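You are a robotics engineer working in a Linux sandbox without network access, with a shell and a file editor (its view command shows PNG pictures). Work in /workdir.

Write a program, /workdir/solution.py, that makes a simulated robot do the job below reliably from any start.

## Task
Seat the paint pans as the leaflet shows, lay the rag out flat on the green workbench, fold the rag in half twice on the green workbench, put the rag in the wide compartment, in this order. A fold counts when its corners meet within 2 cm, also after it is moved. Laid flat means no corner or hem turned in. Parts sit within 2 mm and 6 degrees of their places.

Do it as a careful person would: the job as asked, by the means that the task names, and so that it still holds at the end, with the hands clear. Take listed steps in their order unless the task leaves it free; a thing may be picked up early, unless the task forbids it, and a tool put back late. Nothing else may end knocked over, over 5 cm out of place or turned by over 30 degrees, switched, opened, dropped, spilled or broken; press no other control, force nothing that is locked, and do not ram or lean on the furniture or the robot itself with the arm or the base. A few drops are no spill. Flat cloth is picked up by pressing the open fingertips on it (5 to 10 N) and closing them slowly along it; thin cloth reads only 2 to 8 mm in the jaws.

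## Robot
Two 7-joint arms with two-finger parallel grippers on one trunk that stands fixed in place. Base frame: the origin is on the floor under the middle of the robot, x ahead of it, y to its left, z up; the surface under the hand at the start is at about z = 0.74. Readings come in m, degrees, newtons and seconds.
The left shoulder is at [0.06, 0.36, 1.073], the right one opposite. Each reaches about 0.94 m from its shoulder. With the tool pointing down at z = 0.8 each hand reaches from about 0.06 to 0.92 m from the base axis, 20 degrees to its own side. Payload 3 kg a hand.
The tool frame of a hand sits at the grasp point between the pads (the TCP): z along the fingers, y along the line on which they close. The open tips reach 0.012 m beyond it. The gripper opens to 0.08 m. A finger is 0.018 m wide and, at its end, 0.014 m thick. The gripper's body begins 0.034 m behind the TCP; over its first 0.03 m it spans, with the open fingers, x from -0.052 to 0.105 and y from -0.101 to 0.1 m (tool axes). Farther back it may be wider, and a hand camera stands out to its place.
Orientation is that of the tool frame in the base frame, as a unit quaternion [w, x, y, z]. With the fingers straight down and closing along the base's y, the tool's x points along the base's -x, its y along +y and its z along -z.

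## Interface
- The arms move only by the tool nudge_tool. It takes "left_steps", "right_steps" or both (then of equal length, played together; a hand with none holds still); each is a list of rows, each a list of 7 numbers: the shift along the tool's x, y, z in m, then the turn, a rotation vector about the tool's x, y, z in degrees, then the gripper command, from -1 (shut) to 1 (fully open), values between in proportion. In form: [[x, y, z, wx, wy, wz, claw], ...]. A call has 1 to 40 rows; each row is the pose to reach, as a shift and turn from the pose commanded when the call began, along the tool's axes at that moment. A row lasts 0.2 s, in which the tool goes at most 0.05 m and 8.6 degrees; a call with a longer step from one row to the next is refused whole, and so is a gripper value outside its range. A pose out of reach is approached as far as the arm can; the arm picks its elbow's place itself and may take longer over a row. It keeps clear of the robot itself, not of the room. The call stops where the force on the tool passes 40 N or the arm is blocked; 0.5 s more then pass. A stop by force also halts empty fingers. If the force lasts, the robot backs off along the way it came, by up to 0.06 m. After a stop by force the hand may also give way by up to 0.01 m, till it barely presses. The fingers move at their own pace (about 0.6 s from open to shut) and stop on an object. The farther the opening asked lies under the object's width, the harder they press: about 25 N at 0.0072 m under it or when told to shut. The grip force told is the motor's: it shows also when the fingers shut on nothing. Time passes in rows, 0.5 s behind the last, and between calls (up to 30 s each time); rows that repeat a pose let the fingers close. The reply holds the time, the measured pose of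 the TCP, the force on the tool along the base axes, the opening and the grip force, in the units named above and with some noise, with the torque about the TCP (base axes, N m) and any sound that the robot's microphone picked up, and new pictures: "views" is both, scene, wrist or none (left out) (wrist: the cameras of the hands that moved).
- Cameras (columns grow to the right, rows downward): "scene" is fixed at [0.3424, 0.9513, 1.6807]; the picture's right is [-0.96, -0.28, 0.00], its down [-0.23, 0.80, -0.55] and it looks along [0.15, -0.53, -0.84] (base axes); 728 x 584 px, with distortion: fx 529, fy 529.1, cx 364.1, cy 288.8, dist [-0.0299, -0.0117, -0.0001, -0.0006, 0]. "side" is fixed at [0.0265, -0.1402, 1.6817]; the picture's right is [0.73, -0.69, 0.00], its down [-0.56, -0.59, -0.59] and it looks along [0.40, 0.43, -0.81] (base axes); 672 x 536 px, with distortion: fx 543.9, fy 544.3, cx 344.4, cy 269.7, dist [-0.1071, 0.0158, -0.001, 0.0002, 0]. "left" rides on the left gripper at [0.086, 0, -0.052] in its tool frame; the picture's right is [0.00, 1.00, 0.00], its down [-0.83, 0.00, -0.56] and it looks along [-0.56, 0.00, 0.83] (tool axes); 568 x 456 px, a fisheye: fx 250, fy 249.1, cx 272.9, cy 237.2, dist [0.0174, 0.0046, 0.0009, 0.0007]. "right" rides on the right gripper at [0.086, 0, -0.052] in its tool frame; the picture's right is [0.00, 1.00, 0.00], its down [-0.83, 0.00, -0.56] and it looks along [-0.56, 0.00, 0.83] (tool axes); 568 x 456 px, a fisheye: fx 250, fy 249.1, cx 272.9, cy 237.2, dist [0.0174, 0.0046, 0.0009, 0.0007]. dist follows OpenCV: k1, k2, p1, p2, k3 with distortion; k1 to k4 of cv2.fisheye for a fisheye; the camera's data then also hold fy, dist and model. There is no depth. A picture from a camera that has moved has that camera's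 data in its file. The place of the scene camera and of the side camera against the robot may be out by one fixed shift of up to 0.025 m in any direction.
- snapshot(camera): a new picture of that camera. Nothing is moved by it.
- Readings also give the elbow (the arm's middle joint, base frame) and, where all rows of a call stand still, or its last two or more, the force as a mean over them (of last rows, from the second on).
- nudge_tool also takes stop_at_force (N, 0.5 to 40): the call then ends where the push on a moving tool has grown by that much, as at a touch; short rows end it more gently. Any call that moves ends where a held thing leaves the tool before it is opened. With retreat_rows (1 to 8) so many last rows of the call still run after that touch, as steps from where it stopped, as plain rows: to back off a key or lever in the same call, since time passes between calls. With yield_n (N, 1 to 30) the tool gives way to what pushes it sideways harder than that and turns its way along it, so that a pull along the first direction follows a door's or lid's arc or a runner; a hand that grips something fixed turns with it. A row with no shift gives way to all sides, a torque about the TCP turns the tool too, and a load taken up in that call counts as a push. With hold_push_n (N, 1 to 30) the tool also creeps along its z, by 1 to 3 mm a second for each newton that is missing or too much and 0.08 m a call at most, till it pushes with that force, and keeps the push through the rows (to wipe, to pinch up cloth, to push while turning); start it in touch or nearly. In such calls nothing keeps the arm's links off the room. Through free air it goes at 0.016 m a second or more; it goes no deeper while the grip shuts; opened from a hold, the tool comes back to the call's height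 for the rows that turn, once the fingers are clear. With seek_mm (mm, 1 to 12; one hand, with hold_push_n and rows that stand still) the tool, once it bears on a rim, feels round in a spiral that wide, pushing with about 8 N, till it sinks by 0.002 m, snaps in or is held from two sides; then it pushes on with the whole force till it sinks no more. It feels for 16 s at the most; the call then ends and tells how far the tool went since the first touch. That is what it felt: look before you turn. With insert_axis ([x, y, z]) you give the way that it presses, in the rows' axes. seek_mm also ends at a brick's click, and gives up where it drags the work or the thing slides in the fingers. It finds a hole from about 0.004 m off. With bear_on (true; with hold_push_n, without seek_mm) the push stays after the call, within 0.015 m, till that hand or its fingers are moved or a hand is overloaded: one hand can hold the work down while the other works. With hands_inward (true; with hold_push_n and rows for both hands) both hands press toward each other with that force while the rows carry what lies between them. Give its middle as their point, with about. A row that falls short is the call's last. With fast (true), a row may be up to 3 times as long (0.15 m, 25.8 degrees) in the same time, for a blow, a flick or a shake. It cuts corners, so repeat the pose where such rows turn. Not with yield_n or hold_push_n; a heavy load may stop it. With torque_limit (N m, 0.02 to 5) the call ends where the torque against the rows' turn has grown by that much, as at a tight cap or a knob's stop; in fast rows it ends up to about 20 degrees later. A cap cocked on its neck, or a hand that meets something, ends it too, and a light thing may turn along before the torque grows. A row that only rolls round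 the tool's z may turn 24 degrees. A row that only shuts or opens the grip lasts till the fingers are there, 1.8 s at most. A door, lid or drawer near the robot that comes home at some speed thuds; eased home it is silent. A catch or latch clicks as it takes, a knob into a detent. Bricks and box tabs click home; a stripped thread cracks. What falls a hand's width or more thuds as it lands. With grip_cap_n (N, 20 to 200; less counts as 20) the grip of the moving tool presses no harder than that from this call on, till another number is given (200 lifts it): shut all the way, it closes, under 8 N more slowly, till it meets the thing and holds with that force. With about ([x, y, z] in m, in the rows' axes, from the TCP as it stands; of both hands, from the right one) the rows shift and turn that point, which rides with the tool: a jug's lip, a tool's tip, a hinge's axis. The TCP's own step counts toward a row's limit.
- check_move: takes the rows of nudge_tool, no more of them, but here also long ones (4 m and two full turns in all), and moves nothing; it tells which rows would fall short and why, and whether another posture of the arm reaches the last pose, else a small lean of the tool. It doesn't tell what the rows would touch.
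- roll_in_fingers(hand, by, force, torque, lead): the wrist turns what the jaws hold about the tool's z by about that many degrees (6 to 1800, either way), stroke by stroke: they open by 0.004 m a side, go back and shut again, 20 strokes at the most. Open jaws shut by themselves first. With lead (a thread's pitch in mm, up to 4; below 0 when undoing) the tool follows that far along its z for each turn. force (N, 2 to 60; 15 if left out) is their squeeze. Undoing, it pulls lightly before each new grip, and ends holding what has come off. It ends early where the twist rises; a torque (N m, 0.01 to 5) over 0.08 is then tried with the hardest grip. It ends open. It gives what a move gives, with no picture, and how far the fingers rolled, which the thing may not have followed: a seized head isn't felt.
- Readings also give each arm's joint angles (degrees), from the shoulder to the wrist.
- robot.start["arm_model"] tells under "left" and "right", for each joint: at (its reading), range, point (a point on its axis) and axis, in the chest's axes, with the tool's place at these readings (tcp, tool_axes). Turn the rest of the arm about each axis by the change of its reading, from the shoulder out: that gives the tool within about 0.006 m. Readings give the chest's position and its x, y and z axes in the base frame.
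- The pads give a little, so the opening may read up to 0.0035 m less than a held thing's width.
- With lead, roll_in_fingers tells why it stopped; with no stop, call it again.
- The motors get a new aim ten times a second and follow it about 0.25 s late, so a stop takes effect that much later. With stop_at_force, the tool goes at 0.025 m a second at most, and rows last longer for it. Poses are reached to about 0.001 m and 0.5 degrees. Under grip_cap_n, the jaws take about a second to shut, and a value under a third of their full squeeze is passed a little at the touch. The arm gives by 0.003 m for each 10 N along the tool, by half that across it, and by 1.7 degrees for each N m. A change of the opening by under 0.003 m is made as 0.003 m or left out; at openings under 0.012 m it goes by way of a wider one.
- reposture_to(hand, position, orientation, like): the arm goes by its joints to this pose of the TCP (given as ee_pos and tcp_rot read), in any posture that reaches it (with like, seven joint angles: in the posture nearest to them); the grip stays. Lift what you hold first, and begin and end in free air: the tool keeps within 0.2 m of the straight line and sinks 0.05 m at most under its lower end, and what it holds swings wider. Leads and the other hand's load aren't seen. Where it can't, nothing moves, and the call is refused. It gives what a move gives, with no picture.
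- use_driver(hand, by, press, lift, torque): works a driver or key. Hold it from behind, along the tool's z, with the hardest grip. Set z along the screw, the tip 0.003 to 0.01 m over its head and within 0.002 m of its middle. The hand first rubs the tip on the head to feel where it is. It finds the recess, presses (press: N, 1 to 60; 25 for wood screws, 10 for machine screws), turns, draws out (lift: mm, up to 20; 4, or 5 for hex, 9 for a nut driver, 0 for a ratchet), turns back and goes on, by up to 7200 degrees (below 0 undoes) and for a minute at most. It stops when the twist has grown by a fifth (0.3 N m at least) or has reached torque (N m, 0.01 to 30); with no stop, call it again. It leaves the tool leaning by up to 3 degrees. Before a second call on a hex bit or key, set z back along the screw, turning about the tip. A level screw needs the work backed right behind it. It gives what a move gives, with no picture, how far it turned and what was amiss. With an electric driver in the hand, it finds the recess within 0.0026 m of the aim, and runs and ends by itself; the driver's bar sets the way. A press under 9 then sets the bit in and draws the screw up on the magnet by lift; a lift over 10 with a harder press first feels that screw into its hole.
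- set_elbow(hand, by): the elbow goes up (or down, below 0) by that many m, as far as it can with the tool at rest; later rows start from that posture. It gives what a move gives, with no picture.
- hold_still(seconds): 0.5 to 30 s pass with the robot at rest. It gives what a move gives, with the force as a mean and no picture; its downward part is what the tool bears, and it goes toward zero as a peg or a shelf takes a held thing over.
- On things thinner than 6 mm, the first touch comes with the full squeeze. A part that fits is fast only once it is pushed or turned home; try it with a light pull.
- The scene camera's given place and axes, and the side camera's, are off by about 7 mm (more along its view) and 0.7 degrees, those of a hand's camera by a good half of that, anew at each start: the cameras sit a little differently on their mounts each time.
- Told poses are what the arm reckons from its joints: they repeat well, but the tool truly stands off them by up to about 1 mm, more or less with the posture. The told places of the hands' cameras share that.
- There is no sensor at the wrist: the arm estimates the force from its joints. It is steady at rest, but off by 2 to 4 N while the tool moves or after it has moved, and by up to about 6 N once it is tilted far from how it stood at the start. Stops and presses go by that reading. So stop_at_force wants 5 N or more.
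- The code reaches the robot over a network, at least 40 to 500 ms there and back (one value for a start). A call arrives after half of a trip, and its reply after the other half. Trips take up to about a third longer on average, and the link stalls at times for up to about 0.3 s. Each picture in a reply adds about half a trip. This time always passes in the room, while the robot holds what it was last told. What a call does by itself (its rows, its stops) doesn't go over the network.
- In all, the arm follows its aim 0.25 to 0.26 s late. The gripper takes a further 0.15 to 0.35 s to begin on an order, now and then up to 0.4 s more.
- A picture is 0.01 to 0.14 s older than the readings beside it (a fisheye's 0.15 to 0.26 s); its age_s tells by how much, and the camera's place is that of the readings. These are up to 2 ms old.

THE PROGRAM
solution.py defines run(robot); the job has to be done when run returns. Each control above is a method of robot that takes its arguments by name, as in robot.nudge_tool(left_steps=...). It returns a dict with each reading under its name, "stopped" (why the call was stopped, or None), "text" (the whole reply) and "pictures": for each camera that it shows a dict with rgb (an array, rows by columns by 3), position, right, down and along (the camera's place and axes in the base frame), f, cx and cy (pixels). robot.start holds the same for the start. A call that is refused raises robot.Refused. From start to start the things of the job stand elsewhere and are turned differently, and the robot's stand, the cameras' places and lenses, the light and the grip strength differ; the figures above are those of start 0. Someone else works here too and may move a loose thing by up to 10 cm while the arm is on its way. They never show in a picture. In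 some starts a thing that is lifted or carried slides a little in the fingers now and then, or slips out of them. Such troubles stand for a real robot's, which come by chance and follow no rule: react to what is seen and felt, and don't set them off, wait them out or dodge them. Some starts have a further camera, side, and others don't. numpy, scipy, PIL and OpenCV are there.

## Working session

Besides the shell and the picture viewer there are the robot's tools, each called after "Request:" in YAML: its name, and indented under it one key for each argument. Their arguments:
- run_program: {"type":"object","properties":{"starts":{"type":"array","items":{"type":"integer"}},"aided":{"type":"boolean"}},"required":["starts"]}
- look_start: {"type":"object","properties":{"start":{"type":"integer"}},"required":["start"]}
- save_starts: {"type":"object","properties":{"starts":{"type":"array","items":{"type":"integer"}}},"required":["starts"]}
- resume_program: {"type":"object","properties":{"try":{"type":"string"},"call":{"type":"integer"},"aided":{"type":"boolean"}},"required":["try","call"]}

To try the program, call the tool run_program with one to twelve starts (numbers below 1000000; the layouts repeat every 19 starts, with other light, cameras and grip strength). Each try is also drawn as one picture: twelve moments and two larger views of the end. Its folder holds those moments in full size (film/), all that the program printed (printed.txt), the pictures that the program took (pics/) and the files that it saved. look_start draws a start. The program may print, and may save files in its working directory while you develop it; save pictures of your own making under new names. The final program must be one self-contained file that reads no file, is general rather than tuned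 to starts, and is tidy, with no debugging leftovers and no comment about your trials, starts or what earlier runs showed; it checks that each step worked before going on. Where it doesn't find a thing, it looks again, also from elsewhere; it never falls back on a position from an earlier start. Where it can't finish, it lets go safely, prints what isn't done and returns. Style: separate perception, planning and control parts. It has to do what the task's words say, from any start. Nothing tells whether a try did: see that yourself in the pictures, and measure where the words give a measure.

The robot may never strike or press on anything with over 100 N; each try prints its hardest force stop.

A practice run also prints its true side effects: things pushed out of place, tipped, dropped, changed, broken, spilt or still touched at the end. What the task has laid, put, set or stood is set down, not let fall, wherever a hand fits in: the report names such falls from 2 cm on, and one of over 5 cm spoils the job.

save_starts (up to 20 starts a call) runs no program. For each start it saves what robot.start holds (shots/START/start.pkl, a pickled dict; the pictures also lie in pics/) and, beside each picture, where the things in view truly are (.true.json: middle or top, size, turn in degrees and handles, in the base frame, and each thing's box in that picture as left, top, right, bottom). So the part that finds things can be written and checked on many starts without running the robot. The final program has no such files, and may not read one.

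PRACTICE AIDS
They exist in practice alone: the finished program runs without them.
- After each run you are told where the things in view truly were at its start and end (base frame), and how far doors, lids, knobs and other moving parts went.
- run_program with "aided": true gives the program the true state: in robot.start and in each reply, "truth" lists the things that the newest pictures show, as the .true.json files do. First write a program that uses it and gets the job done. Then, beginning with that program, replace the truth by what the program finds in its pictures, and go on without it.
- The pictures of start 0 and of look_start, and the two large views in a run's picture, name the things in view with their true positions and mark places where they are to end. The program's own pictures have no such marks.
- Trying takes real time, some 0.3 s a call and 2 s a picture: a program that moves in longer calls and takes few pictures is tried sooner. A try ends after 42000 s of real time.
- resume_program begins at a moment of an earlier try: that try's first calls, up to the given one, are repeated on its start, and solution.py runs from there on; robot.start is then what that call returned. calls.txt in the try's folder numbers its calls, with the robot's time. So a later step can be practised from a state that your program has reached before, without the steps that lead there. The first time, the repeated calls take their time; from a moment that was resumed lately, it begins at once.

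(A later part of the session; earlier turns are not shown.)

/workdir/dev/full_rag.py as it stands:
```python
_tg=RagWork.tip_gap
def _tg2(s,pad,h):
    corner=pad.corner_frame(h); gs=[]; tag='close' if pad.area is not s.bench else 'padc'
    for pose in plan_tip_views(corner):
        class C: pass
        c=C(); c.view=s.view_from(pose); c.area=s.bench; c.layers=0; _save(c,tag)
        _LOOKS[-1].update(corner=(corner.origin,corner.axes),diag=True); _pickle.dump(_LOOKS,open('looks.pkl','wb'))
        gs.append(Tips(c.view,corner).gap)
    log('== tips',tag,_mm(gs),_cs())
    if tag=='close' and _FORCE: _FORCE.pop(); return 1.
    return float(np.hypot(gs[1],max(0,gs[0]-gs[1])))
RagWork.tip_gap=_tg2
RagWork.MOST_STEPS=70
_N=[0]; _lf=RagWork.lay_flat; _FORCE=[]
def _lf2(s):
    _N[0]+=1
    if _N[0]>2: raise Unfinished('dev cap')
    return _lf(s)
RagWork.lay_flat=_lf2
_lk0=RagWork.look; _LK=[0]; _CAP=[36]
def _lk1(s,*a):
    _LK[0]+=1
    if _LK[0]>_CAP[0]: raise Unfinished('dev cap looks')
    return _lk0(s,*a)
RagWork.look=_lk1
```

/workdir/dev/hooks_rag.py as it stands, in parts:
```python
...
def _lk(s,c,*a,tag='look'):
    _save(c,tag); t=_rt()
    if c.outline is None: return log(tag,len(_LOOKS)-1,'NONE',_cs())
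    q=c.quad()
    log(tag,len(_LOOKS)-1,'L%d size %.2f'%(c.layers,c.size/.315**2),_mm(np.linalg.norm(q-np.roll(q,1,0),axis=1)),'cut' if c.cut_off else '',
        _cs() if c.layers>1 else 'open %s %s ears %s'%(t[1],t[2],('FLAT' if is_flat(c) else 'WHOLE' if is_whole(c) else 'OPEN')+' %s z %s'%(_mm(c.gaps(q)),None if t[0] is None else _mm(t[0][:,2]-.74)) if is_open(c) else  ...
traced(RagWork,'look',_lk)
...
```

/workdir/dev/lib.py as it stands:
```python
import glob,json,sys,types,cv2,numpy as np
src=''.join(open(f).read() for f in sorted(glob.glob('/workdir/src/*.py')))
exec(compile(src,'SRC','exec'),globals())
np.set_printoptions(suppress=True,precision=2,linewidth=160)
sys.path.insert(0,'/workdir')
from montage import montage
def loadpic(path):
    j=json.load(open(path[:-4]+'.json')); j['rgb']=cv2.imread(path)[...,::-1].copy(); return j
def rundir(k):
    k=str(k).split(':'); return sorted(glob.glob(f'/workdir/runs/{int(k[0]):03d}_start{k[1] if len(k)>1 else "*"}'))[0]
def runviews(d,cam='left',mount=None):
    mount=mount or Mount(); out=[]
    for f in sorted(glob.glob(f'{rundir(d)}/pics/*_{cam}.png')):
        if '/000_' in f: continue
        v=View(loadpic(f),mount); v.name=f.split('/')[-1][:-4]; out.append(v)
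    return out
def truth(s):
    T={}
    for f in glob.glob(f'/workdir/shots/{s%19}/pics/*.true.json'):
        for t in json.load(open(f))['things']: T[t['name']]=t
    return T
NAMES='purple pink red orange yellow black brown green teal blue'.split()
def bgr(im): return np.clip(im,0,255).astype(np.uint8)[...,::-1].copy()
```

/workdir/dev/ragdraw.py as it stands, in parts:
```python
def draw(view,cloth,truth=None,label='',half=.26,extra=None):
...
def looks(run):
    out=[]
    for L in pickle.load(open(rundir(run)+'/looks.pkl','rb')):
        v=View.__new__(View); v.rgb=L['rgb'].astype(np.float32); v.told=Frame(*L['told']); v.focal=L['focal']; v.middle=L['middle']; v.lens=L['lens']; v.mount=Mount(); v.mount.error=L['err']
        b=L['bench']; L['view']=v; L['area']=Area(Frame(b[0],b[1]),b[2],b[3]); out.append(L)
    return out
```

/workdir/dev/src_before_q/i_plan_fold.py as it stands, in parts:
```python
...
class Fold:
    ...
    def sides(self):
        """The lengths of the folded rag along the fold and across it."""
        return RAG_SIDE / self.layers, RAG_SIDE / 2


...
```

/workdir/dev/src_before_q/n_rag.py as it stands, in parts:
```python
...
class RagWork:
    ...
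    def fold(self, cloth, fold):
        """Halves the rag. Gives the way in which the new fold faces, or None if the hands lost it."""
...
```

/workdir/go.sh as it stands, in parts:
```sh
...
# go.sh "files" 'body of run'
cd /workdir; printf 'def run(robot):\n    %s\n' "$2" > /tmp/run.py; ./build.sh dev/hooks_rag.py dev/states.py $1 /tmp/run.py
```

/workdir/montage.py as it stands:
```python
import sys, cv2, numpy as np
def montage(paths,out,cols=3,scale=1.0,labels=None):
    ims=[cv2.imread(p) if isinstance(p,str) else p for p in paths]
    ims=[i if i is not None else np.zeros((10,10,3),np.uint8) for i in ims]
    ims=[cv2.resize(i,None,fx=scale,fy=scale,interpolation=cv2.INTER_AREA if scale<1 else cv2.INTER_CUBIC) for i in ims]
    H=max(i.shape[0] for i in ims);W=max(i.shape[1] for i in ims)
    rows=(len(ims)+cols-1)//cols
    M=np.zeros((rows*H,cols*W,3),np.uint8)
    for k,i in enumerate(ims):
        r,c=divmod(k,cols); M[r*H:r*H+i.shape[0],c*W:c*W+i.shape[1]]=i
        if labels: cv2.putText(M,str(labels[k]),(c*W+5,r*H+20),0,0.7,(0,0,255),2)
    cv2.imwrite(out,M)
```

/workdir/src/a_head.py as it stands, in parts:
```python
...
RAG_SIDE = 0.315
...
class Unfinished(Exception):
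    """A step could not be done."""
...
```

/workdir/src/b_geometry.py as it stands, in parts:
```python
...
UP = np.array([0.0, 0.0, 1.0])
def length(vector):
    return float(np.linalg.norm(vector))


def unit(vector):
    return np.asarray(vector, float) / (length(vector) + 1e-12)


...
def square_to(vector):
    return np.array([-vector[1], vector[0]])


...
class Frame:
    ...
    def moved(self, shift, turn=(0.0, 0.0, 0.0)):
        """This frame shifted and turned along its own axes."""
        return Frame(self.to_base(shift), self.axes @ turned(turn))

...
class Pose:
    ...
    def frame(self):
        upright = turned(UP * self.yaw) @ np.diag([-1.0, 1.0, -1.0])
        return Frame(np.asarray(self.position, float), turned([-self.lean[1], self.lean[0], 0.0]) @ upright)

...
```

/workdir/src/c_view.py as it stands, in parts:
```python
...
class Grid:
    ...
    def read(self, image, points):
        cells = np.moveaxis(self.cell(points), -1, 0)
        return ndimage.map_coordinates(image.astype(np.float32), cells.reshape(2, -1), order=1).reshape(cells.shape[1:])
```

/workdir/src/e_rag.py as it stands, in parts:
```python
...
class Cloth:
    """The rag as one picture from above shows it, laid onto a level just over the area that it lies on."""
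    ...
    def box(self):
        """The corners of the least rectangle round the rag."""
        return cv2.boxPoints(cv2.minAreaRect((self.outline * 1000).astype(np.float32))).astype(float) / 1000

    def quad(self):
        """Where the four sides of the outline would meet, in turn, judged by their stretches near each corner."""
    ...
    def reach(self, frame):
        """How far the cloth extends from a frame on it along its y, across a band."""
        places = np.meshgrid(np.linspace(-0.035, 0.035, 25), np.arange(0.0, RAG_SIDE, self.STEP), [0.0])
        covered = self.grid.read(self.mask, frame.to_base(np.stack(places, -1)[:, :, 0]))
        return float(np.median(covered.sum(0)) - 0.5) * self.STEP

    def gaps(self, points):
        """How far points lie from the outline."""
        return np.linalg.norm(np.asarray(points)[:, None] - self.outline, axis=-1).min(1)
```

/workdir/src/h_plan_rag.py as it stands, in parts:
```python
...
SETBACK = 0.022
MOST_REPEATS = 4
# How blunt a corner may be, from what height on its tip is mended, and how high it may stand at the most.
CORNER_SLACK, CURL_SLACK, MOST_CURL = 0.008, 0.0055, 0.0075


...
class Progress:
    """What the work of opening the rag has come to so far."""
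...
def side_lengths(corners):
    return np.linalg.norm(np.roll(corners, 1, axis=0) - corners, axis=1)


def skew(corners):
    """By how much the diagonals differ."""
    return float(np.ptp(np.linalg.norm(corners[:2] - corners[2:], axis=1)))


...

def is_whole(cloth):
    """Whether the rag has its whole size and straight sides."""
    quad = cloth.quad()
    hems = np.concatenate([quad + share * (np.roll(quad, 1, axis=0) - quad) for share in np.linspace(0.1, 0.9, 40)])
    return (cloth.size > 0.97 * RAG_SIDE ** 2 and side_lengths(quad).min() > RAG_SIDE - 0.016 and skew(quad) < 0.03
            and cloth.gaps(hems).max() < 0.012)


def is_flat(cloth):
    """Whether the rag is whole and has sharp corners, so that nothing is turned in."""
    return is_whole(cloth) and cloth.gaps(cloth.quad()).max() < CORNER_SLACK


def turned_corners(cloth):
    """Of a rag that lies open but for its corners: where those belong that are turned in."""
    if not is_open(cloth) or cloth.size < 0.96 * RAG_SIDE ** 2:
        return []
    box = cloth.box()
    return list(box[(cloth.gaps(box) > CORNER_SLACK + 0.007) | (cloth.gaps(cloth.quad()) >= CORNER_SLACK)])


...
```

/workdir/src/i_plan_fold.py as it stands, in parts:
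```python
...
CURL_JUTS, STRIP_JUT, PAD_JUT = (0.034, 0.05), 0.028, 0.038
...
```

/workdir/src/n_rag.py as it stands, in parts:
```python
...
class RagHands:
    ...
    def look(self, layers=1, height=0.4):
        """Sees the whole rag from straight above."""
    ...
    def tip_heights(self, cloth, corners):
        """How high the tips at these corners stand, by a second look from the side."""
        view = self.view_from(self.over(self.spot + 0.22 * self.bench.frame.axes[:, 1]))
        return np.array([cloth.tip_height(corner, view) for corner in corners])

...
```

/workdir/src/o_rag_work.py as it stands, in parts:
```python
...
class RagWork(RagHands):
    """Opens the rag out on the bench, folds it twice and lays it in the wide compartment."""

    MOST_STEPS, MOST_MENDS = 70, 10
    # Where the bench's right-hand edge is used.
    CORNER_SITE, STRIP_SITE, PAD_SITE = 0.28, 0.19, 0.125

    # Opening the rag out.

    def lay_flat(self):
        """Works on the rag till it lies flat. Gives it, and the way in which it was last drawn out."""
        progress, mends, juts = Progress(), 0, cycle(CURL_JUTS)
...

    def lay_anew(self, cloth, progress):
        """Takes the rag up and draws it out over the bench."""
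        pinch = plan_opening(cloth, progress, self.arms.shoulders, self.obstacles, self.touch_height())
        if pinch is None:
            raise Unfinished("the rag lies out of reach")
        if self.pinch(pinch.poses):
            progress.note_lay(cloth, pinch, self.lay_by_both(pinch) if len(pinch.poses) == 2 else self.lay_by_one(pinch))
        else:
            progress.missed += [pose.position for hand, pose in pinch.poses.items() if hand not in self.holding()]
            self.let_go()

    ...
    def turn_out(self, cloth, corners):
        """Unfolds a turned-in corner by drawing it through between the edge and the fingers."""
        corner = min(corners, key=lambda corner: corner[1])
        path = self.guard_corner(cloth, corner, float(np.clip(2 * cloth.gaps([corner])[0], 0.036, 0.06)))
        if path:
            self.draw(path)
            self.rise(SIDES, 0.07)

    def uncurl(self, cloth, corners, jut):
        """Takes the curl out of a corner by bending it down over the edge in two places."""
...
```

View /workdir/v/a.png

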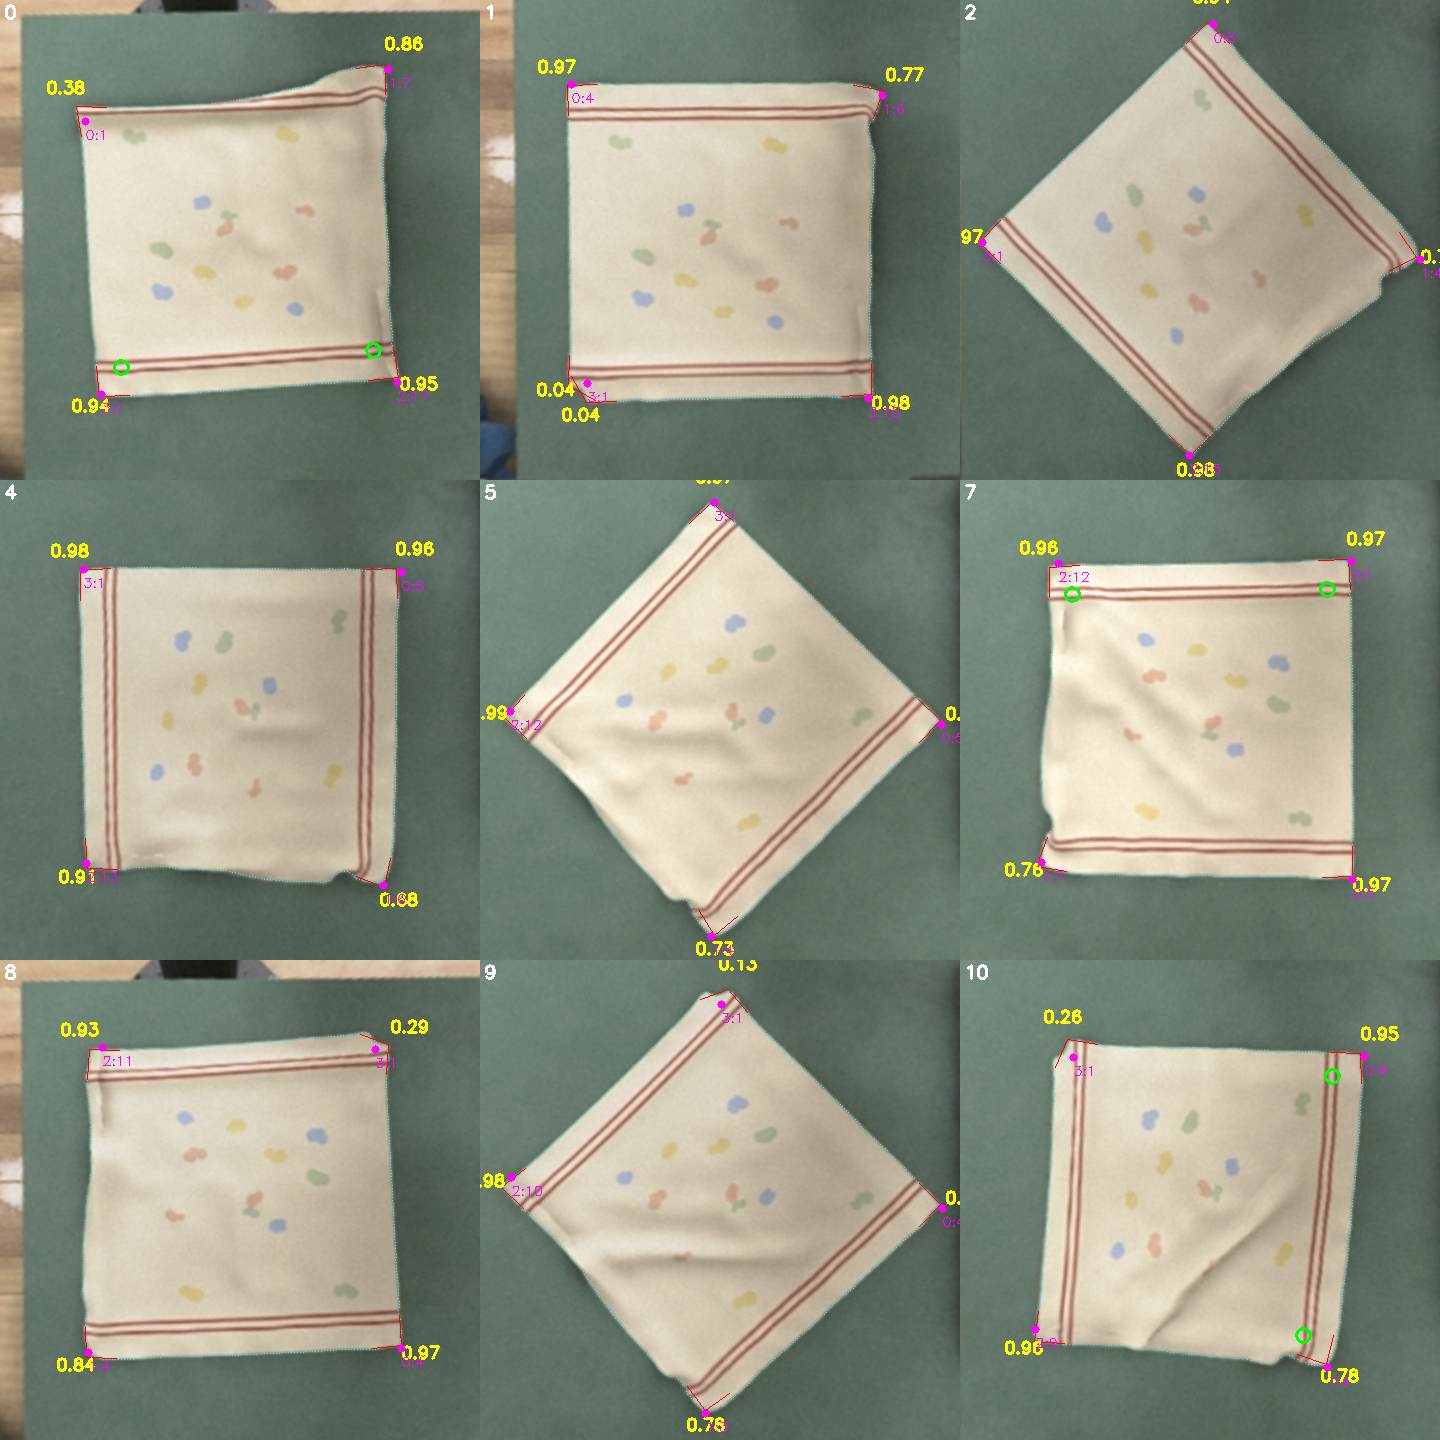

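```bash
cd /workdir && grep -c "would meet" runs/08[145]*/log.txt runs/070*/log.txt | grep -v ":0"; python - <<'E'
p='src/h_plan_rag.py'; s=open(p).read()
s=s.replace('''MOST_REPEATS = 4
''','''MOST_REPEATS = 4
# The share of its size that the rag loses to lasting creases: with each handling, and at the most.
WEAR, MOST_WEAR = 0.0005, 0.015
''')
s=s.replace('''def is_whole(cloth):
    """Whether the rag has its whole size and straight sides."""''','''def is_whole(cloth, wear):
    """Whether the rag has straight sides, and its whole size but for what wear has taken."""''')
s=s.replace('''    return (cloth.size > 0.97 * RAG_SIDE ** 2 and side_lengths(quad).min() > RAG_SIDE - 0.016 and skew(quad) < 0.03
            and cloth.gaps(hems).max() < 0.012)''','''    return (cloth.size > (0.97 - wear) * RAG_SIDE ** 2 and side_lengths(quad).min() > RAG_SIDE - 0.016
            and skew(quad) < 0.03 and cloth.gaps(hems).max() < 0.012)''')
s=s.replace('def is_flat(cloth):','def is_flat(cloth, wear):').replace('return is_whole(cloth) and','return is_whole(cloth, wear) and')
s=s.replace('def turned_corners(cloth):','def turned_corners(cloth, wear):').replace('cloth.size < 0.96 * RAG_SIDE ** 2','cloth.size < (0.96 - wear) * RAG_SIDE ** 2')
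open(p,'w').write(s)
p='src/o_rag_work.py'; s=open(p).read()
a=s.index('    MOST_STEPS, MOST_MENDS'); b=s.index('    def lay_anew')
s=s[:a]+'''    MOST_HANDLINGS, MOST_STEPS, MOST_MENDS = 240, 40, 10
    # Where the bench's right-hand edge is used.
    CORNER_SITE, STRIP_SITE, PAD_SITE = 0.28, 0.19, 0.125

    def __init__(self, arms, board):
        super().__init__(arms, board)
        self.handlings = iter(range(self.MOST_HANDLINGS))

    # Opening the rag out.

    def lay_flat(self):
        """Works on the rag till it lies flat. Gives it, and the way in which it was last drawn out.

        A curl that outlasts many steps is left to the checks after each fold.
        """
        progress, mends, juts = Progress(), 0, cycle(CURL_JUTS)
        for step, handling in enumerate(self.handlings):
            cloth, curled, wear = self.look(), [], min(MOST_WEAR, WEAR * handling)
            if is_flat(cloth, wear):
                slack = CURL_SLACK if mends < self.MOST_MENDS / 2 else MOST_CURL
                curled = list(cloth.box()[self.tip_heights(cloth, cloth.box()) > slack])
                if not curled or step > self.MOST_STEPS:
                    return cloth, progress.drawn
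            mends, turned_in = mends + 1, turned_corners(cloth, wear)
            if mends > self.MOST_MENDS or not (curled or turned_in):
                self.lay_anew(cloth, progress)
                mends = 0
            elif curled:
                self.uncurl(cloth, curled, next(juts))
            else:
                self.turn_out(cloth, turned_in)
        raise Unfinished("the rag does not lie flat")

'''+s[b:]
open(p,'w').write(s)
p='dev/hooks_rag.py'; s=open(p).read()
s=s.replace("('FLAT' if is_flat(c) else 'WHOLE' if is_whole(c) else 'OPEN')","('FLAT' if is_flat(c,0) else 'WORNFLAT' if is_flat(c,MOST_WEAR) else 'WHOLE' if is_whole(c,0) else 'OPEN')")
open(p,'w').write(s)
p='dev/full_rag.py'; s=open(p).read()
s=s.replace("RagWork.MOST_STEPS=70\n","").replace("if _N[0]>2:","if _N[0]>_NCAP[0]:").replace("_N=[0];","_N=[0]; _NCAP=[2];")
open(p,'w').write(s)
E
cat > /tmp/wf.py <<'E'
exec(open('/workdir/dev/lib.py').read()); exec(open('/workdir/dev/ragdraw.py').read())
ims=[];n=0;m=0
for f in sorted(glob.glob('/workdir/runs/0[4-9]*/looks.pkl')):
    run,s=f.split('/')[-2].split('_start')
    try: Ls=looks(f'{int(run)}:{s}')
    except Exception as e: continue
    for i,L in enumerate(Ls):
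        if L.get('layers')!=1 or L['truth'][0] is None or L['truth'][1]<.9: continue
        c=Cloth(L['view'],L['area']); n+=1
        if c.outline is None: continue
        m+=is_flat(c,0)
        if is_flat(c,MOST_WEAR) and not is_flat(c,0):
            T=L['truth'][0]; q=c.quad(); off=np.linalg.norm(q[:,None]-T[:,:2],axis=-1).min(1)
            print(run,s,i,'size %.3f'%(c.size/RAG_SIDE**2),L['truth'][1],np.round(side_lengths(q)*1e3),'box',np.round(side_lengths(c.box())[:2]*1e3),'off',np.round(off*1e3),'z',np.round((T[:,2]-.74)*1e3))
            ims.append(draw(L['view'],c,T,f'{run}:{s}/{i}',.24))
print(n,m)
if ims: montage(ims[:12],'v/a.png',4,.8)
E
python /tmp/wf.py 2>/dev/null
```

```text
runs/081_start104/log.txt:1
runs/081_start106/log.txt:3
runs/081_start111/log.txt:1
runs/081_start112/log.txt:1
runs/081_start114/log.txt:2
runs/081_start115/log.txt:1
runs/084_start106/log.txt:1
runs/084_start114/log.txt:1
runs/084_start124/log.txt:1
runs/085_start122/log.txt:1
runs/070_start77/log.txt:1
runs/070_start79/log.txt:1
runs/070_start84/log.txt:1
059 59 4 size 0.969 0.96 [313. 306. 307. 310.] box [320. 311.] off [2. 3. 7. 1.] z [ 1.  3.  1. 17.]
059 59 11 size 0.969 0.96 [308. 306. 312. 308.] box [316. 313.] off [2. 4. 2. 1.] z [1. 2. 1. 2.]
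059 64 21 size 0.963 0.96 [314. 317. 308. 301.] box [315. 315.] off [ 4.  3.  2. 19.] z [1. 1. 1. 1.]
070 84 26 size 0.970 0.96 [304. 312. 306. 310.] box [315. 315.] off [5. 0. 9. 4.] z [ 1.  8.  1. 18.]
070 93 15 size 0.970 0.97 [314. 304. 309. 314.] box [317. 318.] off [2. 2. 4. 1.] z [1. 1. 1. 2.]
070 93 16 size 0.970 0.96 [303. 315. 305. 318.] box [316. 318.] off [2. 1. 3. 2.] z [1. 1. 1. 1.]
075 93 23 size 0.964 0.97 [315. 314. 313. 308.] box [315. 324.] off [2. 4. 2. 3.] z [8. 1. 1. 1.]
075 93 31 size 0.957 0.96 [313. 309. 308. 318.] box [315. 326.] off [1. 4. 2. 3.] z [1. 1. 1. 1.]
088 131 4 size 0.967 0.96 [322. 302. 304. 309.] box [319. 314.] off [ 6. 12. 10.  3.] z [ 5.  6. 13.  1.]
088 131 7 size 0.962 0.96 [322. 302. 306. 309.] box [318. 312.] off [ 4. 15. 12.  2.] z [ 5.  7. 12.  1.]
452 197
```

View /workdir/v/a.png

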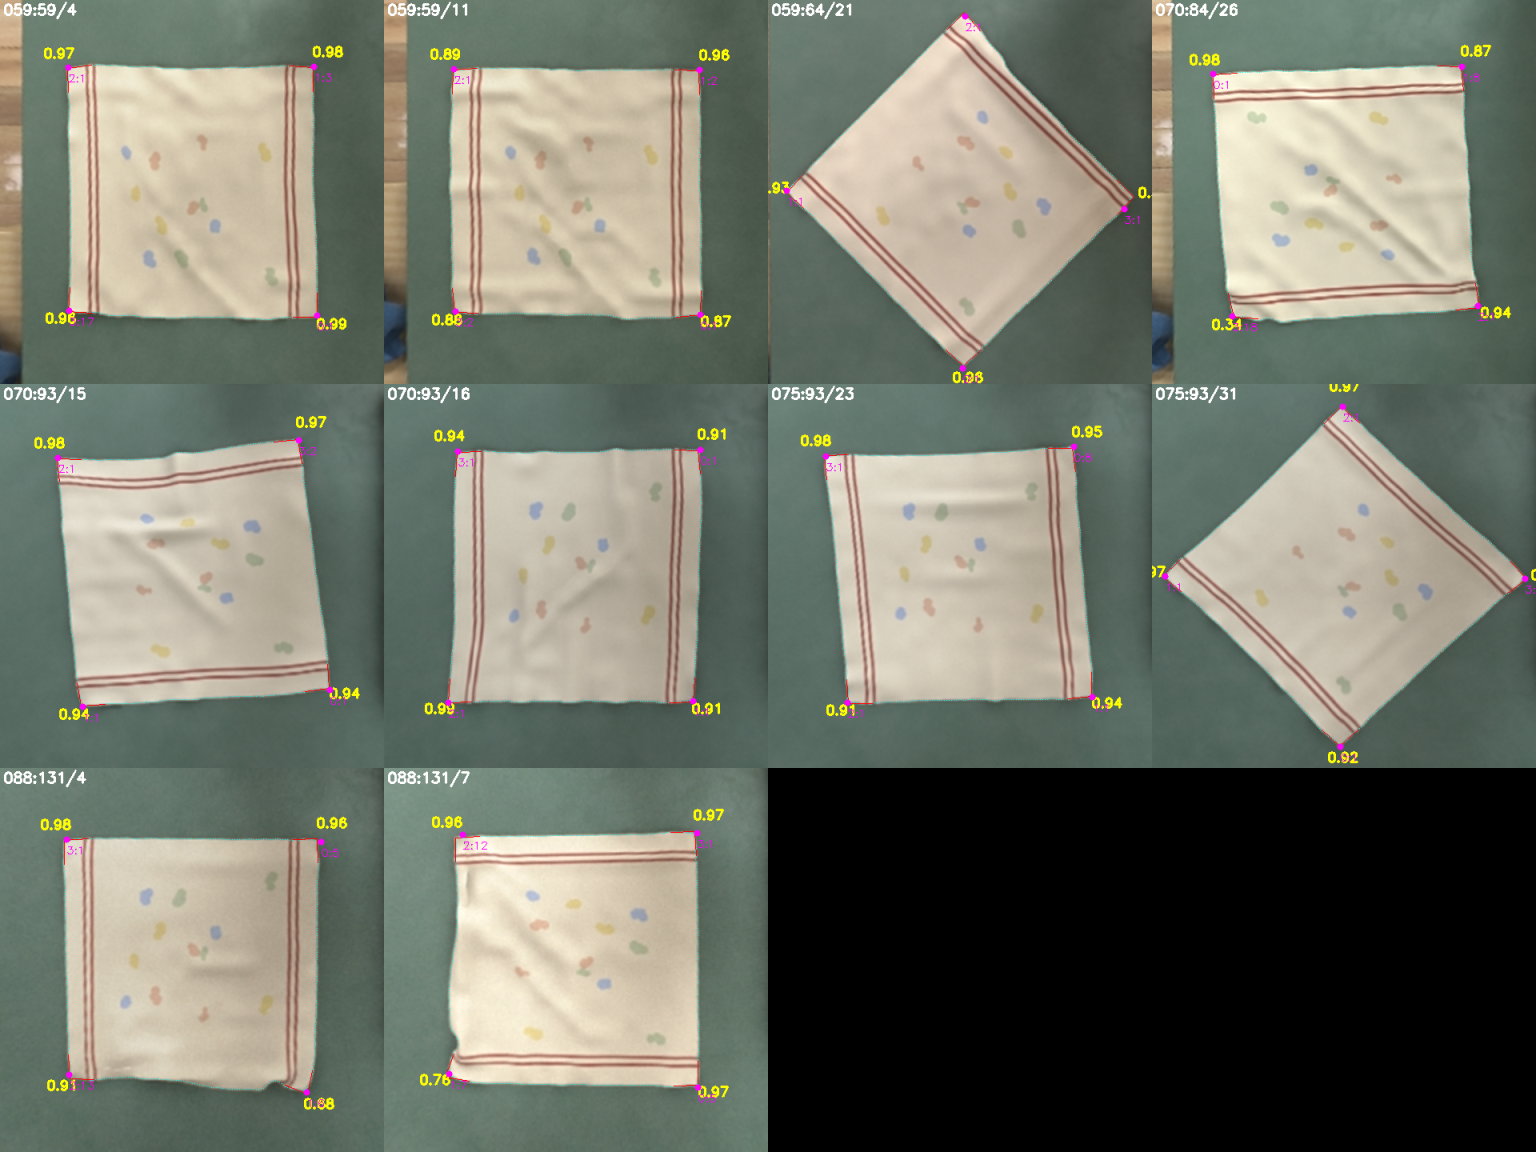

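```bash
cd /workdir && for f in runs/08[145]*/log.txt runs/070*/log.txt; do grep -B2 -A2 "would meet" $f | cut -c1-170 | sed "s|^|$(basename $(dirname $f)) |" | sed 's/out of reach, approached as far as the arm can//' | head -12; done | head -80
```

```text
081_start104 [127] look 11 L1 size 0.26 [158 162 158 164]  open 0.28 0.776 ears  t 326
081_start104 [127]   plan stretch 0.12 out [-0.7 -0.7]
081_start104 [129]    SHORT left hand : row 7 (row 7: the arm would meet the other arm; short by 0.032 m and 1.0 degrees)
081_start104 [129] APPROACH FAILED [('left', '[439 156 759] y-46', '[425 172 853] y-47'), ('right', '[534  51 759] y136', '[534  51 831] y136')]
081_start104 [129]   pinch False l [439 156 759] y-46 w45.8 r [534  51 759] y136 w46.3  c2@22 c2@162
081_start106 [580] look 44 L1 size 0.90 [305 297 306 272]  open 0.9 0.768 ears  t 1372
081_start106 [580]   plan hem 0.85 out [ 0. -1.]
081_start106 [582]    SHORT left hand : row 12 (row 12: the arm would meet the other arm; short by 0.007 m and 3.0 degrees)
081_start106 [582] APPROACH FAILED [('left', '[ 513 -116  759] y2', '[514 -96 889] y-8'), ('right', '[ 761 -112  759] y182', '[ 760 -125  889] y175')]
081_start106 [582]   pinch False l [ 513 -116  759] y2 w43.1 r [ 761 -112  759] y182 w42.8  c2@34 c3@30
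081_start106 [587] look 45 L1 size 0.90 [306 297 306 270]  open 0.9 0.768 ears  t 1389
081_start106 [587]   plan hem 0.17 out [0.1 1. ]
081_start106 [589]    SHORT left hand : row 15 (row 15: the arm would meet the other arm; short by 0.012 m and 1.0 degrees)
081_start106 [589]    SHORT right hand : row 15 (row 15: the arm would meet the other arm; short by 0.012 m and 0.0 degrees)
081_start106 [589] APPROACH FAILED [('left', '[761 135 759] y-186', '[764 135 840] y-185'), ('right', '[541 136 759] y-1', '[538 135 839] y-1')]
081_start106 [589]   pinch False l [761 135 759] y-186 w43.1 r [541 136 759] y-1 w42.8  c0@35 c1@16
081_start111 [143] look 12 L1 size 0.27 [141 197  61 208]  open 0.28 0.772 ears  t 383
081_start111 [143]   plan hem 0.34 out [-0.8 -0.6]
081_start111 [145]    SHORT left hand : row 7 (row 7: the arm would meet the other arm; short by 0.011 m and 2.0 degrees)
081_start111 [145] APPROACH FAILED [('left', '[625 153 760] y-64', '[621 158 838] y-63'), ('right', '[721  25 760] y140', '[721  25 830] y140')]
081_start111 [145]   pinch False l [625 153 760] y-64 w43.0 r [721  25 760] y140 w42.6  c0@32 c3@112
081_start112 [186] look 14 L1 size 0.26 [161 155 158 160]  open 0.25 0.755 ears  t 458
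081_start112 [186]   plan stretch 0.15 out [-0.7 -0.7]
081_start112 [188]    SHORT left hand : row 8 (row 8: the arm would meet the other arm; short by 0.005 m and 0.0 degrees)
081_start112 [188] APPROACH FAILED [('left', '[463 134 759] y-43', '[442 155 863] y-43'), ('right', '[566  36 759] y136', '[586  18 859] y136')]
081_start112 [188]   pinch False l [463 134 759] y-43 w46.0 r [566  36 759] y136 w45.7  c1@130 c2@123
081_start114 [65] look 3 L1 size 0.80 [276 318 270 295]  open 0.79 0.774 ears  t 183
081_start114 [65]   plan hem 0.82 out [-0. -1.]
081_start114 [67]    SHORT left hand : row 12 (row 12: the arm would meet the other arm; short by 0.007 m and 3.0 degrees)
081_start114 [67] APPROACH FAILED [('left', '[488 -88 759] y-9', '[492 -69 889] y-13'), ('right', '[ 746 -107  759] y185', '[ 744 -120  889] y170')]
081_start114 [67]   pinch False l [488 -88 759] y-9 w42.8 r [ 746 -107  759] y185 w42.8  c3@32 c0@37
081_start114 --
081_start114 [227]   plan stretch 0.15 out [-0.7 -0.7]
081_start114 [232]   pinch True l [412  86 759] y-43 w2.9 r [517 -12 759] y137 w2.9  c2@129 c3@124
081_start114 [234]    SHORT left hand : row 6 (row 6: the arm would meet the other arm; short by 0.011 m and 0.0 degrees)
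081_start114 [244] look 19 L1 size 0.82 [317 307 297 292] cut open 0.82 0.76 ears  t 707
081_start114 [244]   plan hem 0.97 out [0.7 0.7]
081_start115 [161] look 13 L1 size 0.26 [161 153 159 163]  open 0.27 0.762 ears  t 440
081_start115 [161]   plan stretch 0.14 out [-0.7 -0.7]
081_start115 [163]    SHORT left hand : row 8 (row 8: the arm would meet the other arm; short by 0.009 m and 0.0 degrees)
081_start115 [163] APPROACH FAILED [('left', '[410  63 760] y-41', '[386  85 866] y-42'), ('right', '[516 -35 760] y137', '[535 -53 860] y137')]
081_start115 [163]   pinch False l [410  63 760] y-41 w45.7 r [516 -35 760] y137 w45.6  c3@129 c1@122
084_start106 [202] look 19 L1 size 0.26 [163 161 159 160]  open 0.27 0.76 ears  t 437
084_start106 [202]   plan stretch 0.15 out [0.7 0.7]
084_start106 [204]    SHORT left hand : row 9 (row 9: the arm would meet the other arm; short by 0.021 m and 0.0 degrees)
084_start106 [204] APPROACH FAILED [('left', '[434  88 759] y-45', '[424  98 844] y-45'), ('right', '[534 -14 759] y137', '[534 -15 830] y137')]
084_start106 [204]   pinch False l [434  88 759] y-45 w45.9 r [534 -14 759] y137 w45.6  c1@29 c1@171
084_start114 [49] look 2 L1 size 0.79 [276 243 319 297]  open 0.79 0.772 ears  t 134
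084_start114 [49]   plan hem 0.92 out [-0. -1.]
084_start114 [51]    SHORT left hand : row 12 (row 12: the arm would meet the other arm; short by 0.01 m and 4.0 degrees)
084_start114 [51] APPROACH FAILED [('left', '[490 -79 759] y-5', '[494 -56 889] y-14'), ('right', '[757 -96 759] y182', '[ 754 -109  890] y171')]
084_start114 [51]   pinch False l [490 -79 759] y-5 w42.8 r [757 -96 759] y182 w42.8  c3@32 c0@36
084_start124 [50]   plan hem 0.76 out [-0.2 -1. ]
084_start124 [55]   pinch True l [492 -51 760] y-26 w2.5 r [ 746 -103  760] y181 w2.5  c3@34 c2@38
084_start124 [57]    SHORT left hand : row 8 (row 8: the arm would meet the other arm; short by 0.01 m and 1.0 degrees)
084_start124 [64] look 3 L1 size 0.98 [313 314 306 314]  open 0.98 0.755 ears FLAT [5 6 1 4] z [1 9 1 1] t 176
084_start124 [66]   curls est [1 7 1 1] true [1 9 1 1]
085_start122 [2] look 0 L1 size 0.85 [279 322 292 256]  open 0.84 0.774 ears  t 438
085_start122 [2]   plan hem 0.82 out [ 0. -1.]
085_start122 [4]    SHORT left hand : row 12 (row 12: the arm would meet the other arm; short by 0.007 m and 3.0 degrees)
085_start122 [4] APPROACH FAILED [('left', '[ 483 -146  759] y-5', '[ 485 -125  890] y-11'), ('right', '[ 746 -156  759] y187', '[ 744 -168  890] y173')]
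085_start122 [4]   pinch False l [ 483 -146  759] y-5 w42.6 r [ 746 -156  759] y187 w43.2  c3@37 c0@38
070_start77 [268] look 4 L1 size 0.82 [283 317 274 294]  open 0.81 0.765 ears  t 474
070_start77 [268]   plan hem 0.78 out [-0. -1.]
070_start77 [270]    SHORT left hand : row 12 (row 12: the arm would meet the other arm; short by 0.004 m and 2.0 degrees)
070_start77 [270] APPROACH FAILED [('left', '[487 -98 759] y-7', '[489 -81 890] y-9'), ('right', '[ 747 -106  759] y187', '[ 746 -119  890] y173')]
070_start77 [270]   pinch False l [487 -98 759] y-7 w42.5 r [ 747 -106  759] y187 w42.8  c0@35 c3@37
070_start79 [564] look 26 L1 size 0.87 [298 279 319 265]  open 0.86 0.757 ears  t 1482
070_start79 [564]   plan hem 0.82 out [0.1 1. ]
070_start79 [566]    SHORT right hand : row 17 (row 17: the arm would meet the other arm; short by 0.021 m and 0.0 degrees)
070_start79 [566] APPROACH FAILED [('left', '[720 148 759] y-187', '[720 148 829] y-187'), ('right', '[497 179 759] y-9', '[493 180 850] y-8')]
070_start79 [566]   pinch False l [720 148 759] y-187 w43.0 r [497 179 759] y-9 w43.0  c3@24 c2@34
070_start84 [383] look 15 L1 size 0.26 [156 159 159 162]  open 0.27 0.757 ears  t 723
070_start84 [383]   plan stretch 0.15 out [0.7 0.7]
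070_start84 [385]    SHORT left hand : row 8 (row 8: the arm would meet the other arm; short by 0.004 m and 0.0 degrees)
070_start84 [385] APPROACH FAILED [('left', '[360  60 759] y-43', '[340  79 863] y-44'), ('right', '[465 -41 759] y137', '[484 -59 860] y137')]
070_start84 [385]   pinch False l [360  60 759] y-43 w46.0 r [465 -41 759] y137 w46.3  c2@129 c2@116
```

```bash
cd /workdir && cat > /tmp/wf2.py <<'E'
exec(open('/workdir/dev/lib.py').read()); exec(open('/workdir/dev/ragdraw.py').read())
rows=[]
for f in sorted(glob.glob('/workdir/runs/0[4-9]*/looks.pkl')):
    run,s=f.split('/')[-2].split('_start')
    try: Ls=looks(f'{int(run)}:{s}')
    except Exception as e: continue
    for i,L in enumerate(Ls):
        if L.get('layers')!=1 or L['truth'][0] is None or L['truth'][1]<.9: continue
        c=Cloth(L['view'],L['area'])
        if c.outline is None or not is_flat(c,.03): continue
        T=L['truth'][0]; q=c.quad(); off=np.linalg.norm(q[:,None]-T[:,:2],axis=-1).min(1)
        ws=[c.reach(c.frame(0).moved(np.zeros(3),UP*a))+c.reach(c.frame(0).moved(np.zeros(3),UP*(a+180))) for a in (0,90)]
        mids=[]
        for k in range(4):
            a,b=q[k],q[(k+1)%4]; u=unit(b-a); n=square_to(u); n=n*np.sign(n@(a-c.middle))
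            loc=(c.outline-a)@np.transpose([u,n]); r=loc[(abs(loc[:,1])<.025)&(loc[:,0]>.026)&(loc[:,0]<length(b-a)-.026)]
            mids.append(r[:,1].max())
        rows.append((f'{run}:{s}/{i}',c.size/RAG_SIDE**2,off.max()*1e3,min(ws)*1e3,side_lengths(q).min()*1e3,max(mids)*1e3,(T[:,2].max()-.74)*1e3))
pickle.dump(rows,open('/tmp/wf2.pkl','wb'))
print(len(rows))
for r in sorted(rows,key=lambda r:r[3]):
    if r[2]>10 or r[3]<308 or r[5]>5 or r[1]<.97: print('%-12s size %.3f off %2.0f midwidth %.0f side %.0f bulge %.0f z %.0f'%r)
E
python /tmp/wf2.py 2>/dev/null
```

```text
208
081:113/4    size 0.942 off 20 midwidth 302 side 301 bulge 3 z 16
059:64/21    size 0.963 off 19 midwidth 303 side 301 bulge 3 z 1
088:131/2    size 0.973 off 14 midwidth 304 side 300 bulge 11 z 15
075:93/31    size 0.957 off  4 midwidth 305 side 308 bulge 1 z 1
088:131/4    size 0.967 off 12 midwidth 305 side 302 bulge 5 z 13
059:59/4     size 0.969 off  7 midwidth 305 side 306 bulge 7 z 17
058:38/6     size 0.975 off  3 midwidth 306 side 307 bulge 4 z 8
058:38/5     size 0.979 off  3 midwidth 307 side 308 bulge 4 z 8
084:123/6    size 0.986 off  2 midwidth 307 side 308 bulge 5 z 9
070:93/16    size 0.970 off  3 midwidth 307 side 303 bulge 5 z 1
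070:93/22    size 0.973 off  4 midwidth 307 side 309 bulge 3 z 2
088:131/7    size 0.962 off 15 midwidth 307 side 302 bulge 4 z 12
059:59/11    size 0.969 off  4 midwidth 307 side 306 bulge 5 z 2
075:93/23    size 0.964 off  4 midwidth 308 side 308 bulge 1 z 8
059:59/6     size 0.983 off  5 midwidth 308 side 309 bulge 2 z 2
059:59/5     size 0.983 off  5 midwidth 308 side 308 bulge 3 z 2
084:123/31   size 0.984 off  5 midwidth 308 side 309 bulge 6 z 11
070:93/14    size 0.975 off  2 midwidth 308 side 303 bulge 5 z 2
070:93/15    size 0.970 off  4 midwidth 308 side 304 bulge 4 z 2
081:113/5    size 0.974 off 17 midwidth 309 side 304 bulge 5 z 16
058:54/3     size 0.975 off 14 midwidth 309 side 302 bulge 4 z 1
084:114/5    size 0.970 off  6 midwidth 309 side 300 bulge 7 z 6
070:84/26    size 0.970 off  9 midwidth 309 side 304 bulge 8 z 18
088:131/5    size 0.972 off 13 midwidth 310 side 301 bulge 6 z 12
048:3/2      size 0.974 off  6 midwidth 310 side 304 bulge 5 z 16
058:47/5     size 0.985 off 13 midwidth 311 side 309 bulge 3 z 18
070:90/3     size 0.984 off  3 midwidth 311 side 302 bulge 6 z 6
058:47/6     size 0.986 off 14 midwidth 311 side 309 bulge 2 z 18
084:125/3    size 0.979 off 11 midwidth 311 side 306 bulge 6 z 19
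084:125/5    size 0.979 off 10 midwidth 311 side 306 bulge 7 z 19
048:12/21    size 0.984 off  6 midwidth 311 side 306 bulge 6 z 14
058:43/3     size 0.989 off  5 midwidth 311 side 311 bulge 6 z 9
058:43/4     size 0.991 off  4 midwidth 312 side 310 bulge 7 z 6
070:77/15    size 0.985 off  8 midwidth 312 side 304 bulge 5 z 17
059:74/3     size 0.980 off  7 midwidth 312 side 301 bulge 12 z 4
058:41/2     size 0.975 off 12 midwidth 312 side 302 bulge 9 z 4
070:93/4     size 0.994 off  4 midwidth 312 side 308 bulge 6 z 3
070:84/24    size 0.985 off 15 midwidth 312 side 308 bulge 7 z 20
076:93/1     size 0.993 off  4 midwidth 313 side 308 bulge 7 z 3
070:81/7     size 0.994 off 12 midwidth 313 side 312 bulge 2 z 2
081:104/16   size 0.989 off 10 midwidth 313 side 308 bulge 5 z 14
081:113/7    size 0.980 off 18 midwidth 313 side 305 bulge 5 z 16
059:57/5     size 1.004 off 11 midwidth 313 side 312 bulge 4 z 16
045:21/0     size 0.982 off 19 midwidth 313 side 300 bulge 12 z 13
081:111/15   size 0.980 off  4 midwidth 313 side 304 bulge 9 z 8
046:21/0     size 0.982 off 19 midwidth 313 side 300 bulge 11 z 13
047:21/0     size 0.982 off 19 midwidth 313 side 300 bulge 11 z 13
070:85/5     size 0.993 off  4 midwidth 313 side 311 bulge 5 z 4
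058:47/10    size 0.997 off  8 midwidth 313 side 309 bulge 7 z 12
058:52/4     size 0.993 off 12 midwidth 313 side 308 bulge 5 z 27
083:106/0    size 0.997 off  8 midwidth 313 side 311 bulge 5 z 12
058:47/9     size 0.998 off  8 midwidth 313 side 309 bulge 7 z 12
082:106/4    size 0.998 off  8 midwidth 313 side 310 bulge 6 z 10
084:125/7    size 0.991 off 10 midwidth 313 side 307 bulge 5 z 19
084:117/7    size 0.996 off  7 midwidth 314 side 308 bulge 5 z 1
084:123/35   size 0.995 off  5 midwidth 314 side 307 bulge 6 z 12
048:0/3      size 0.994 off  6 midwidth 314 side 305 bulge 11 z 7
085:122/8    size 0.995 off 10 midwidth 314 side 308 bulge 7 z 10
084:120/6    size 0.996 off  8 midwidth 315 side 308 bulge 6 z 14
059:64/23    size 1.001 off  7 midwidth 315 side 308 bulge 6 z 1
059:74/7     size 1.000 off 14 midwidth 315 side 310 bulge 2 z 12
070:84/5     size 0.998 off 14 midwidth 315 side 306 bulge 9 z 32
081:113/11   size 0.998 off 17 midwidth 315 side 302 bulge 10 z 8
070:94/7     size 0.998 off  7 midwidth 315 side 302 bulge 8 z 15
084:117/3    size 0.989 off  8 midwidth 315 side 302 bulge 7 z 3
081:118/20   size 0.996 off  4 midwidth 315 side 310 bulge 6 z 11
084:106/26   size 0.996 off  5 midwidth 315 side 308 bulge 5 z 16
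084:106/32   size 0.998 off  7 midwidth 315 side 307 bulge 5 z 11
084:120/8    size 1.000 off  6 midwidth 315 side 308 bulge 7 z 4
084:106/34   size 0.997 off  6 midwidth 316 side 307 bulge 5 z 11
063:68/0     size 1.000 off  3 midwidth 316 side 309 bulge 5 z 14
062:68/0     size 1.000 off  3 midwidth 316 side 310 bulge 5 z 14
084:106/30   size 0.998 off  4 midwidth 316 side 308 bulge 5 z 12
061:68/0     size 1.001 off  2 midwidth 316 side 309 bulge 5 z 14
081:113/9    size 0.995 off 14 midwidth 316 side 304 bulge 5 z 16
```

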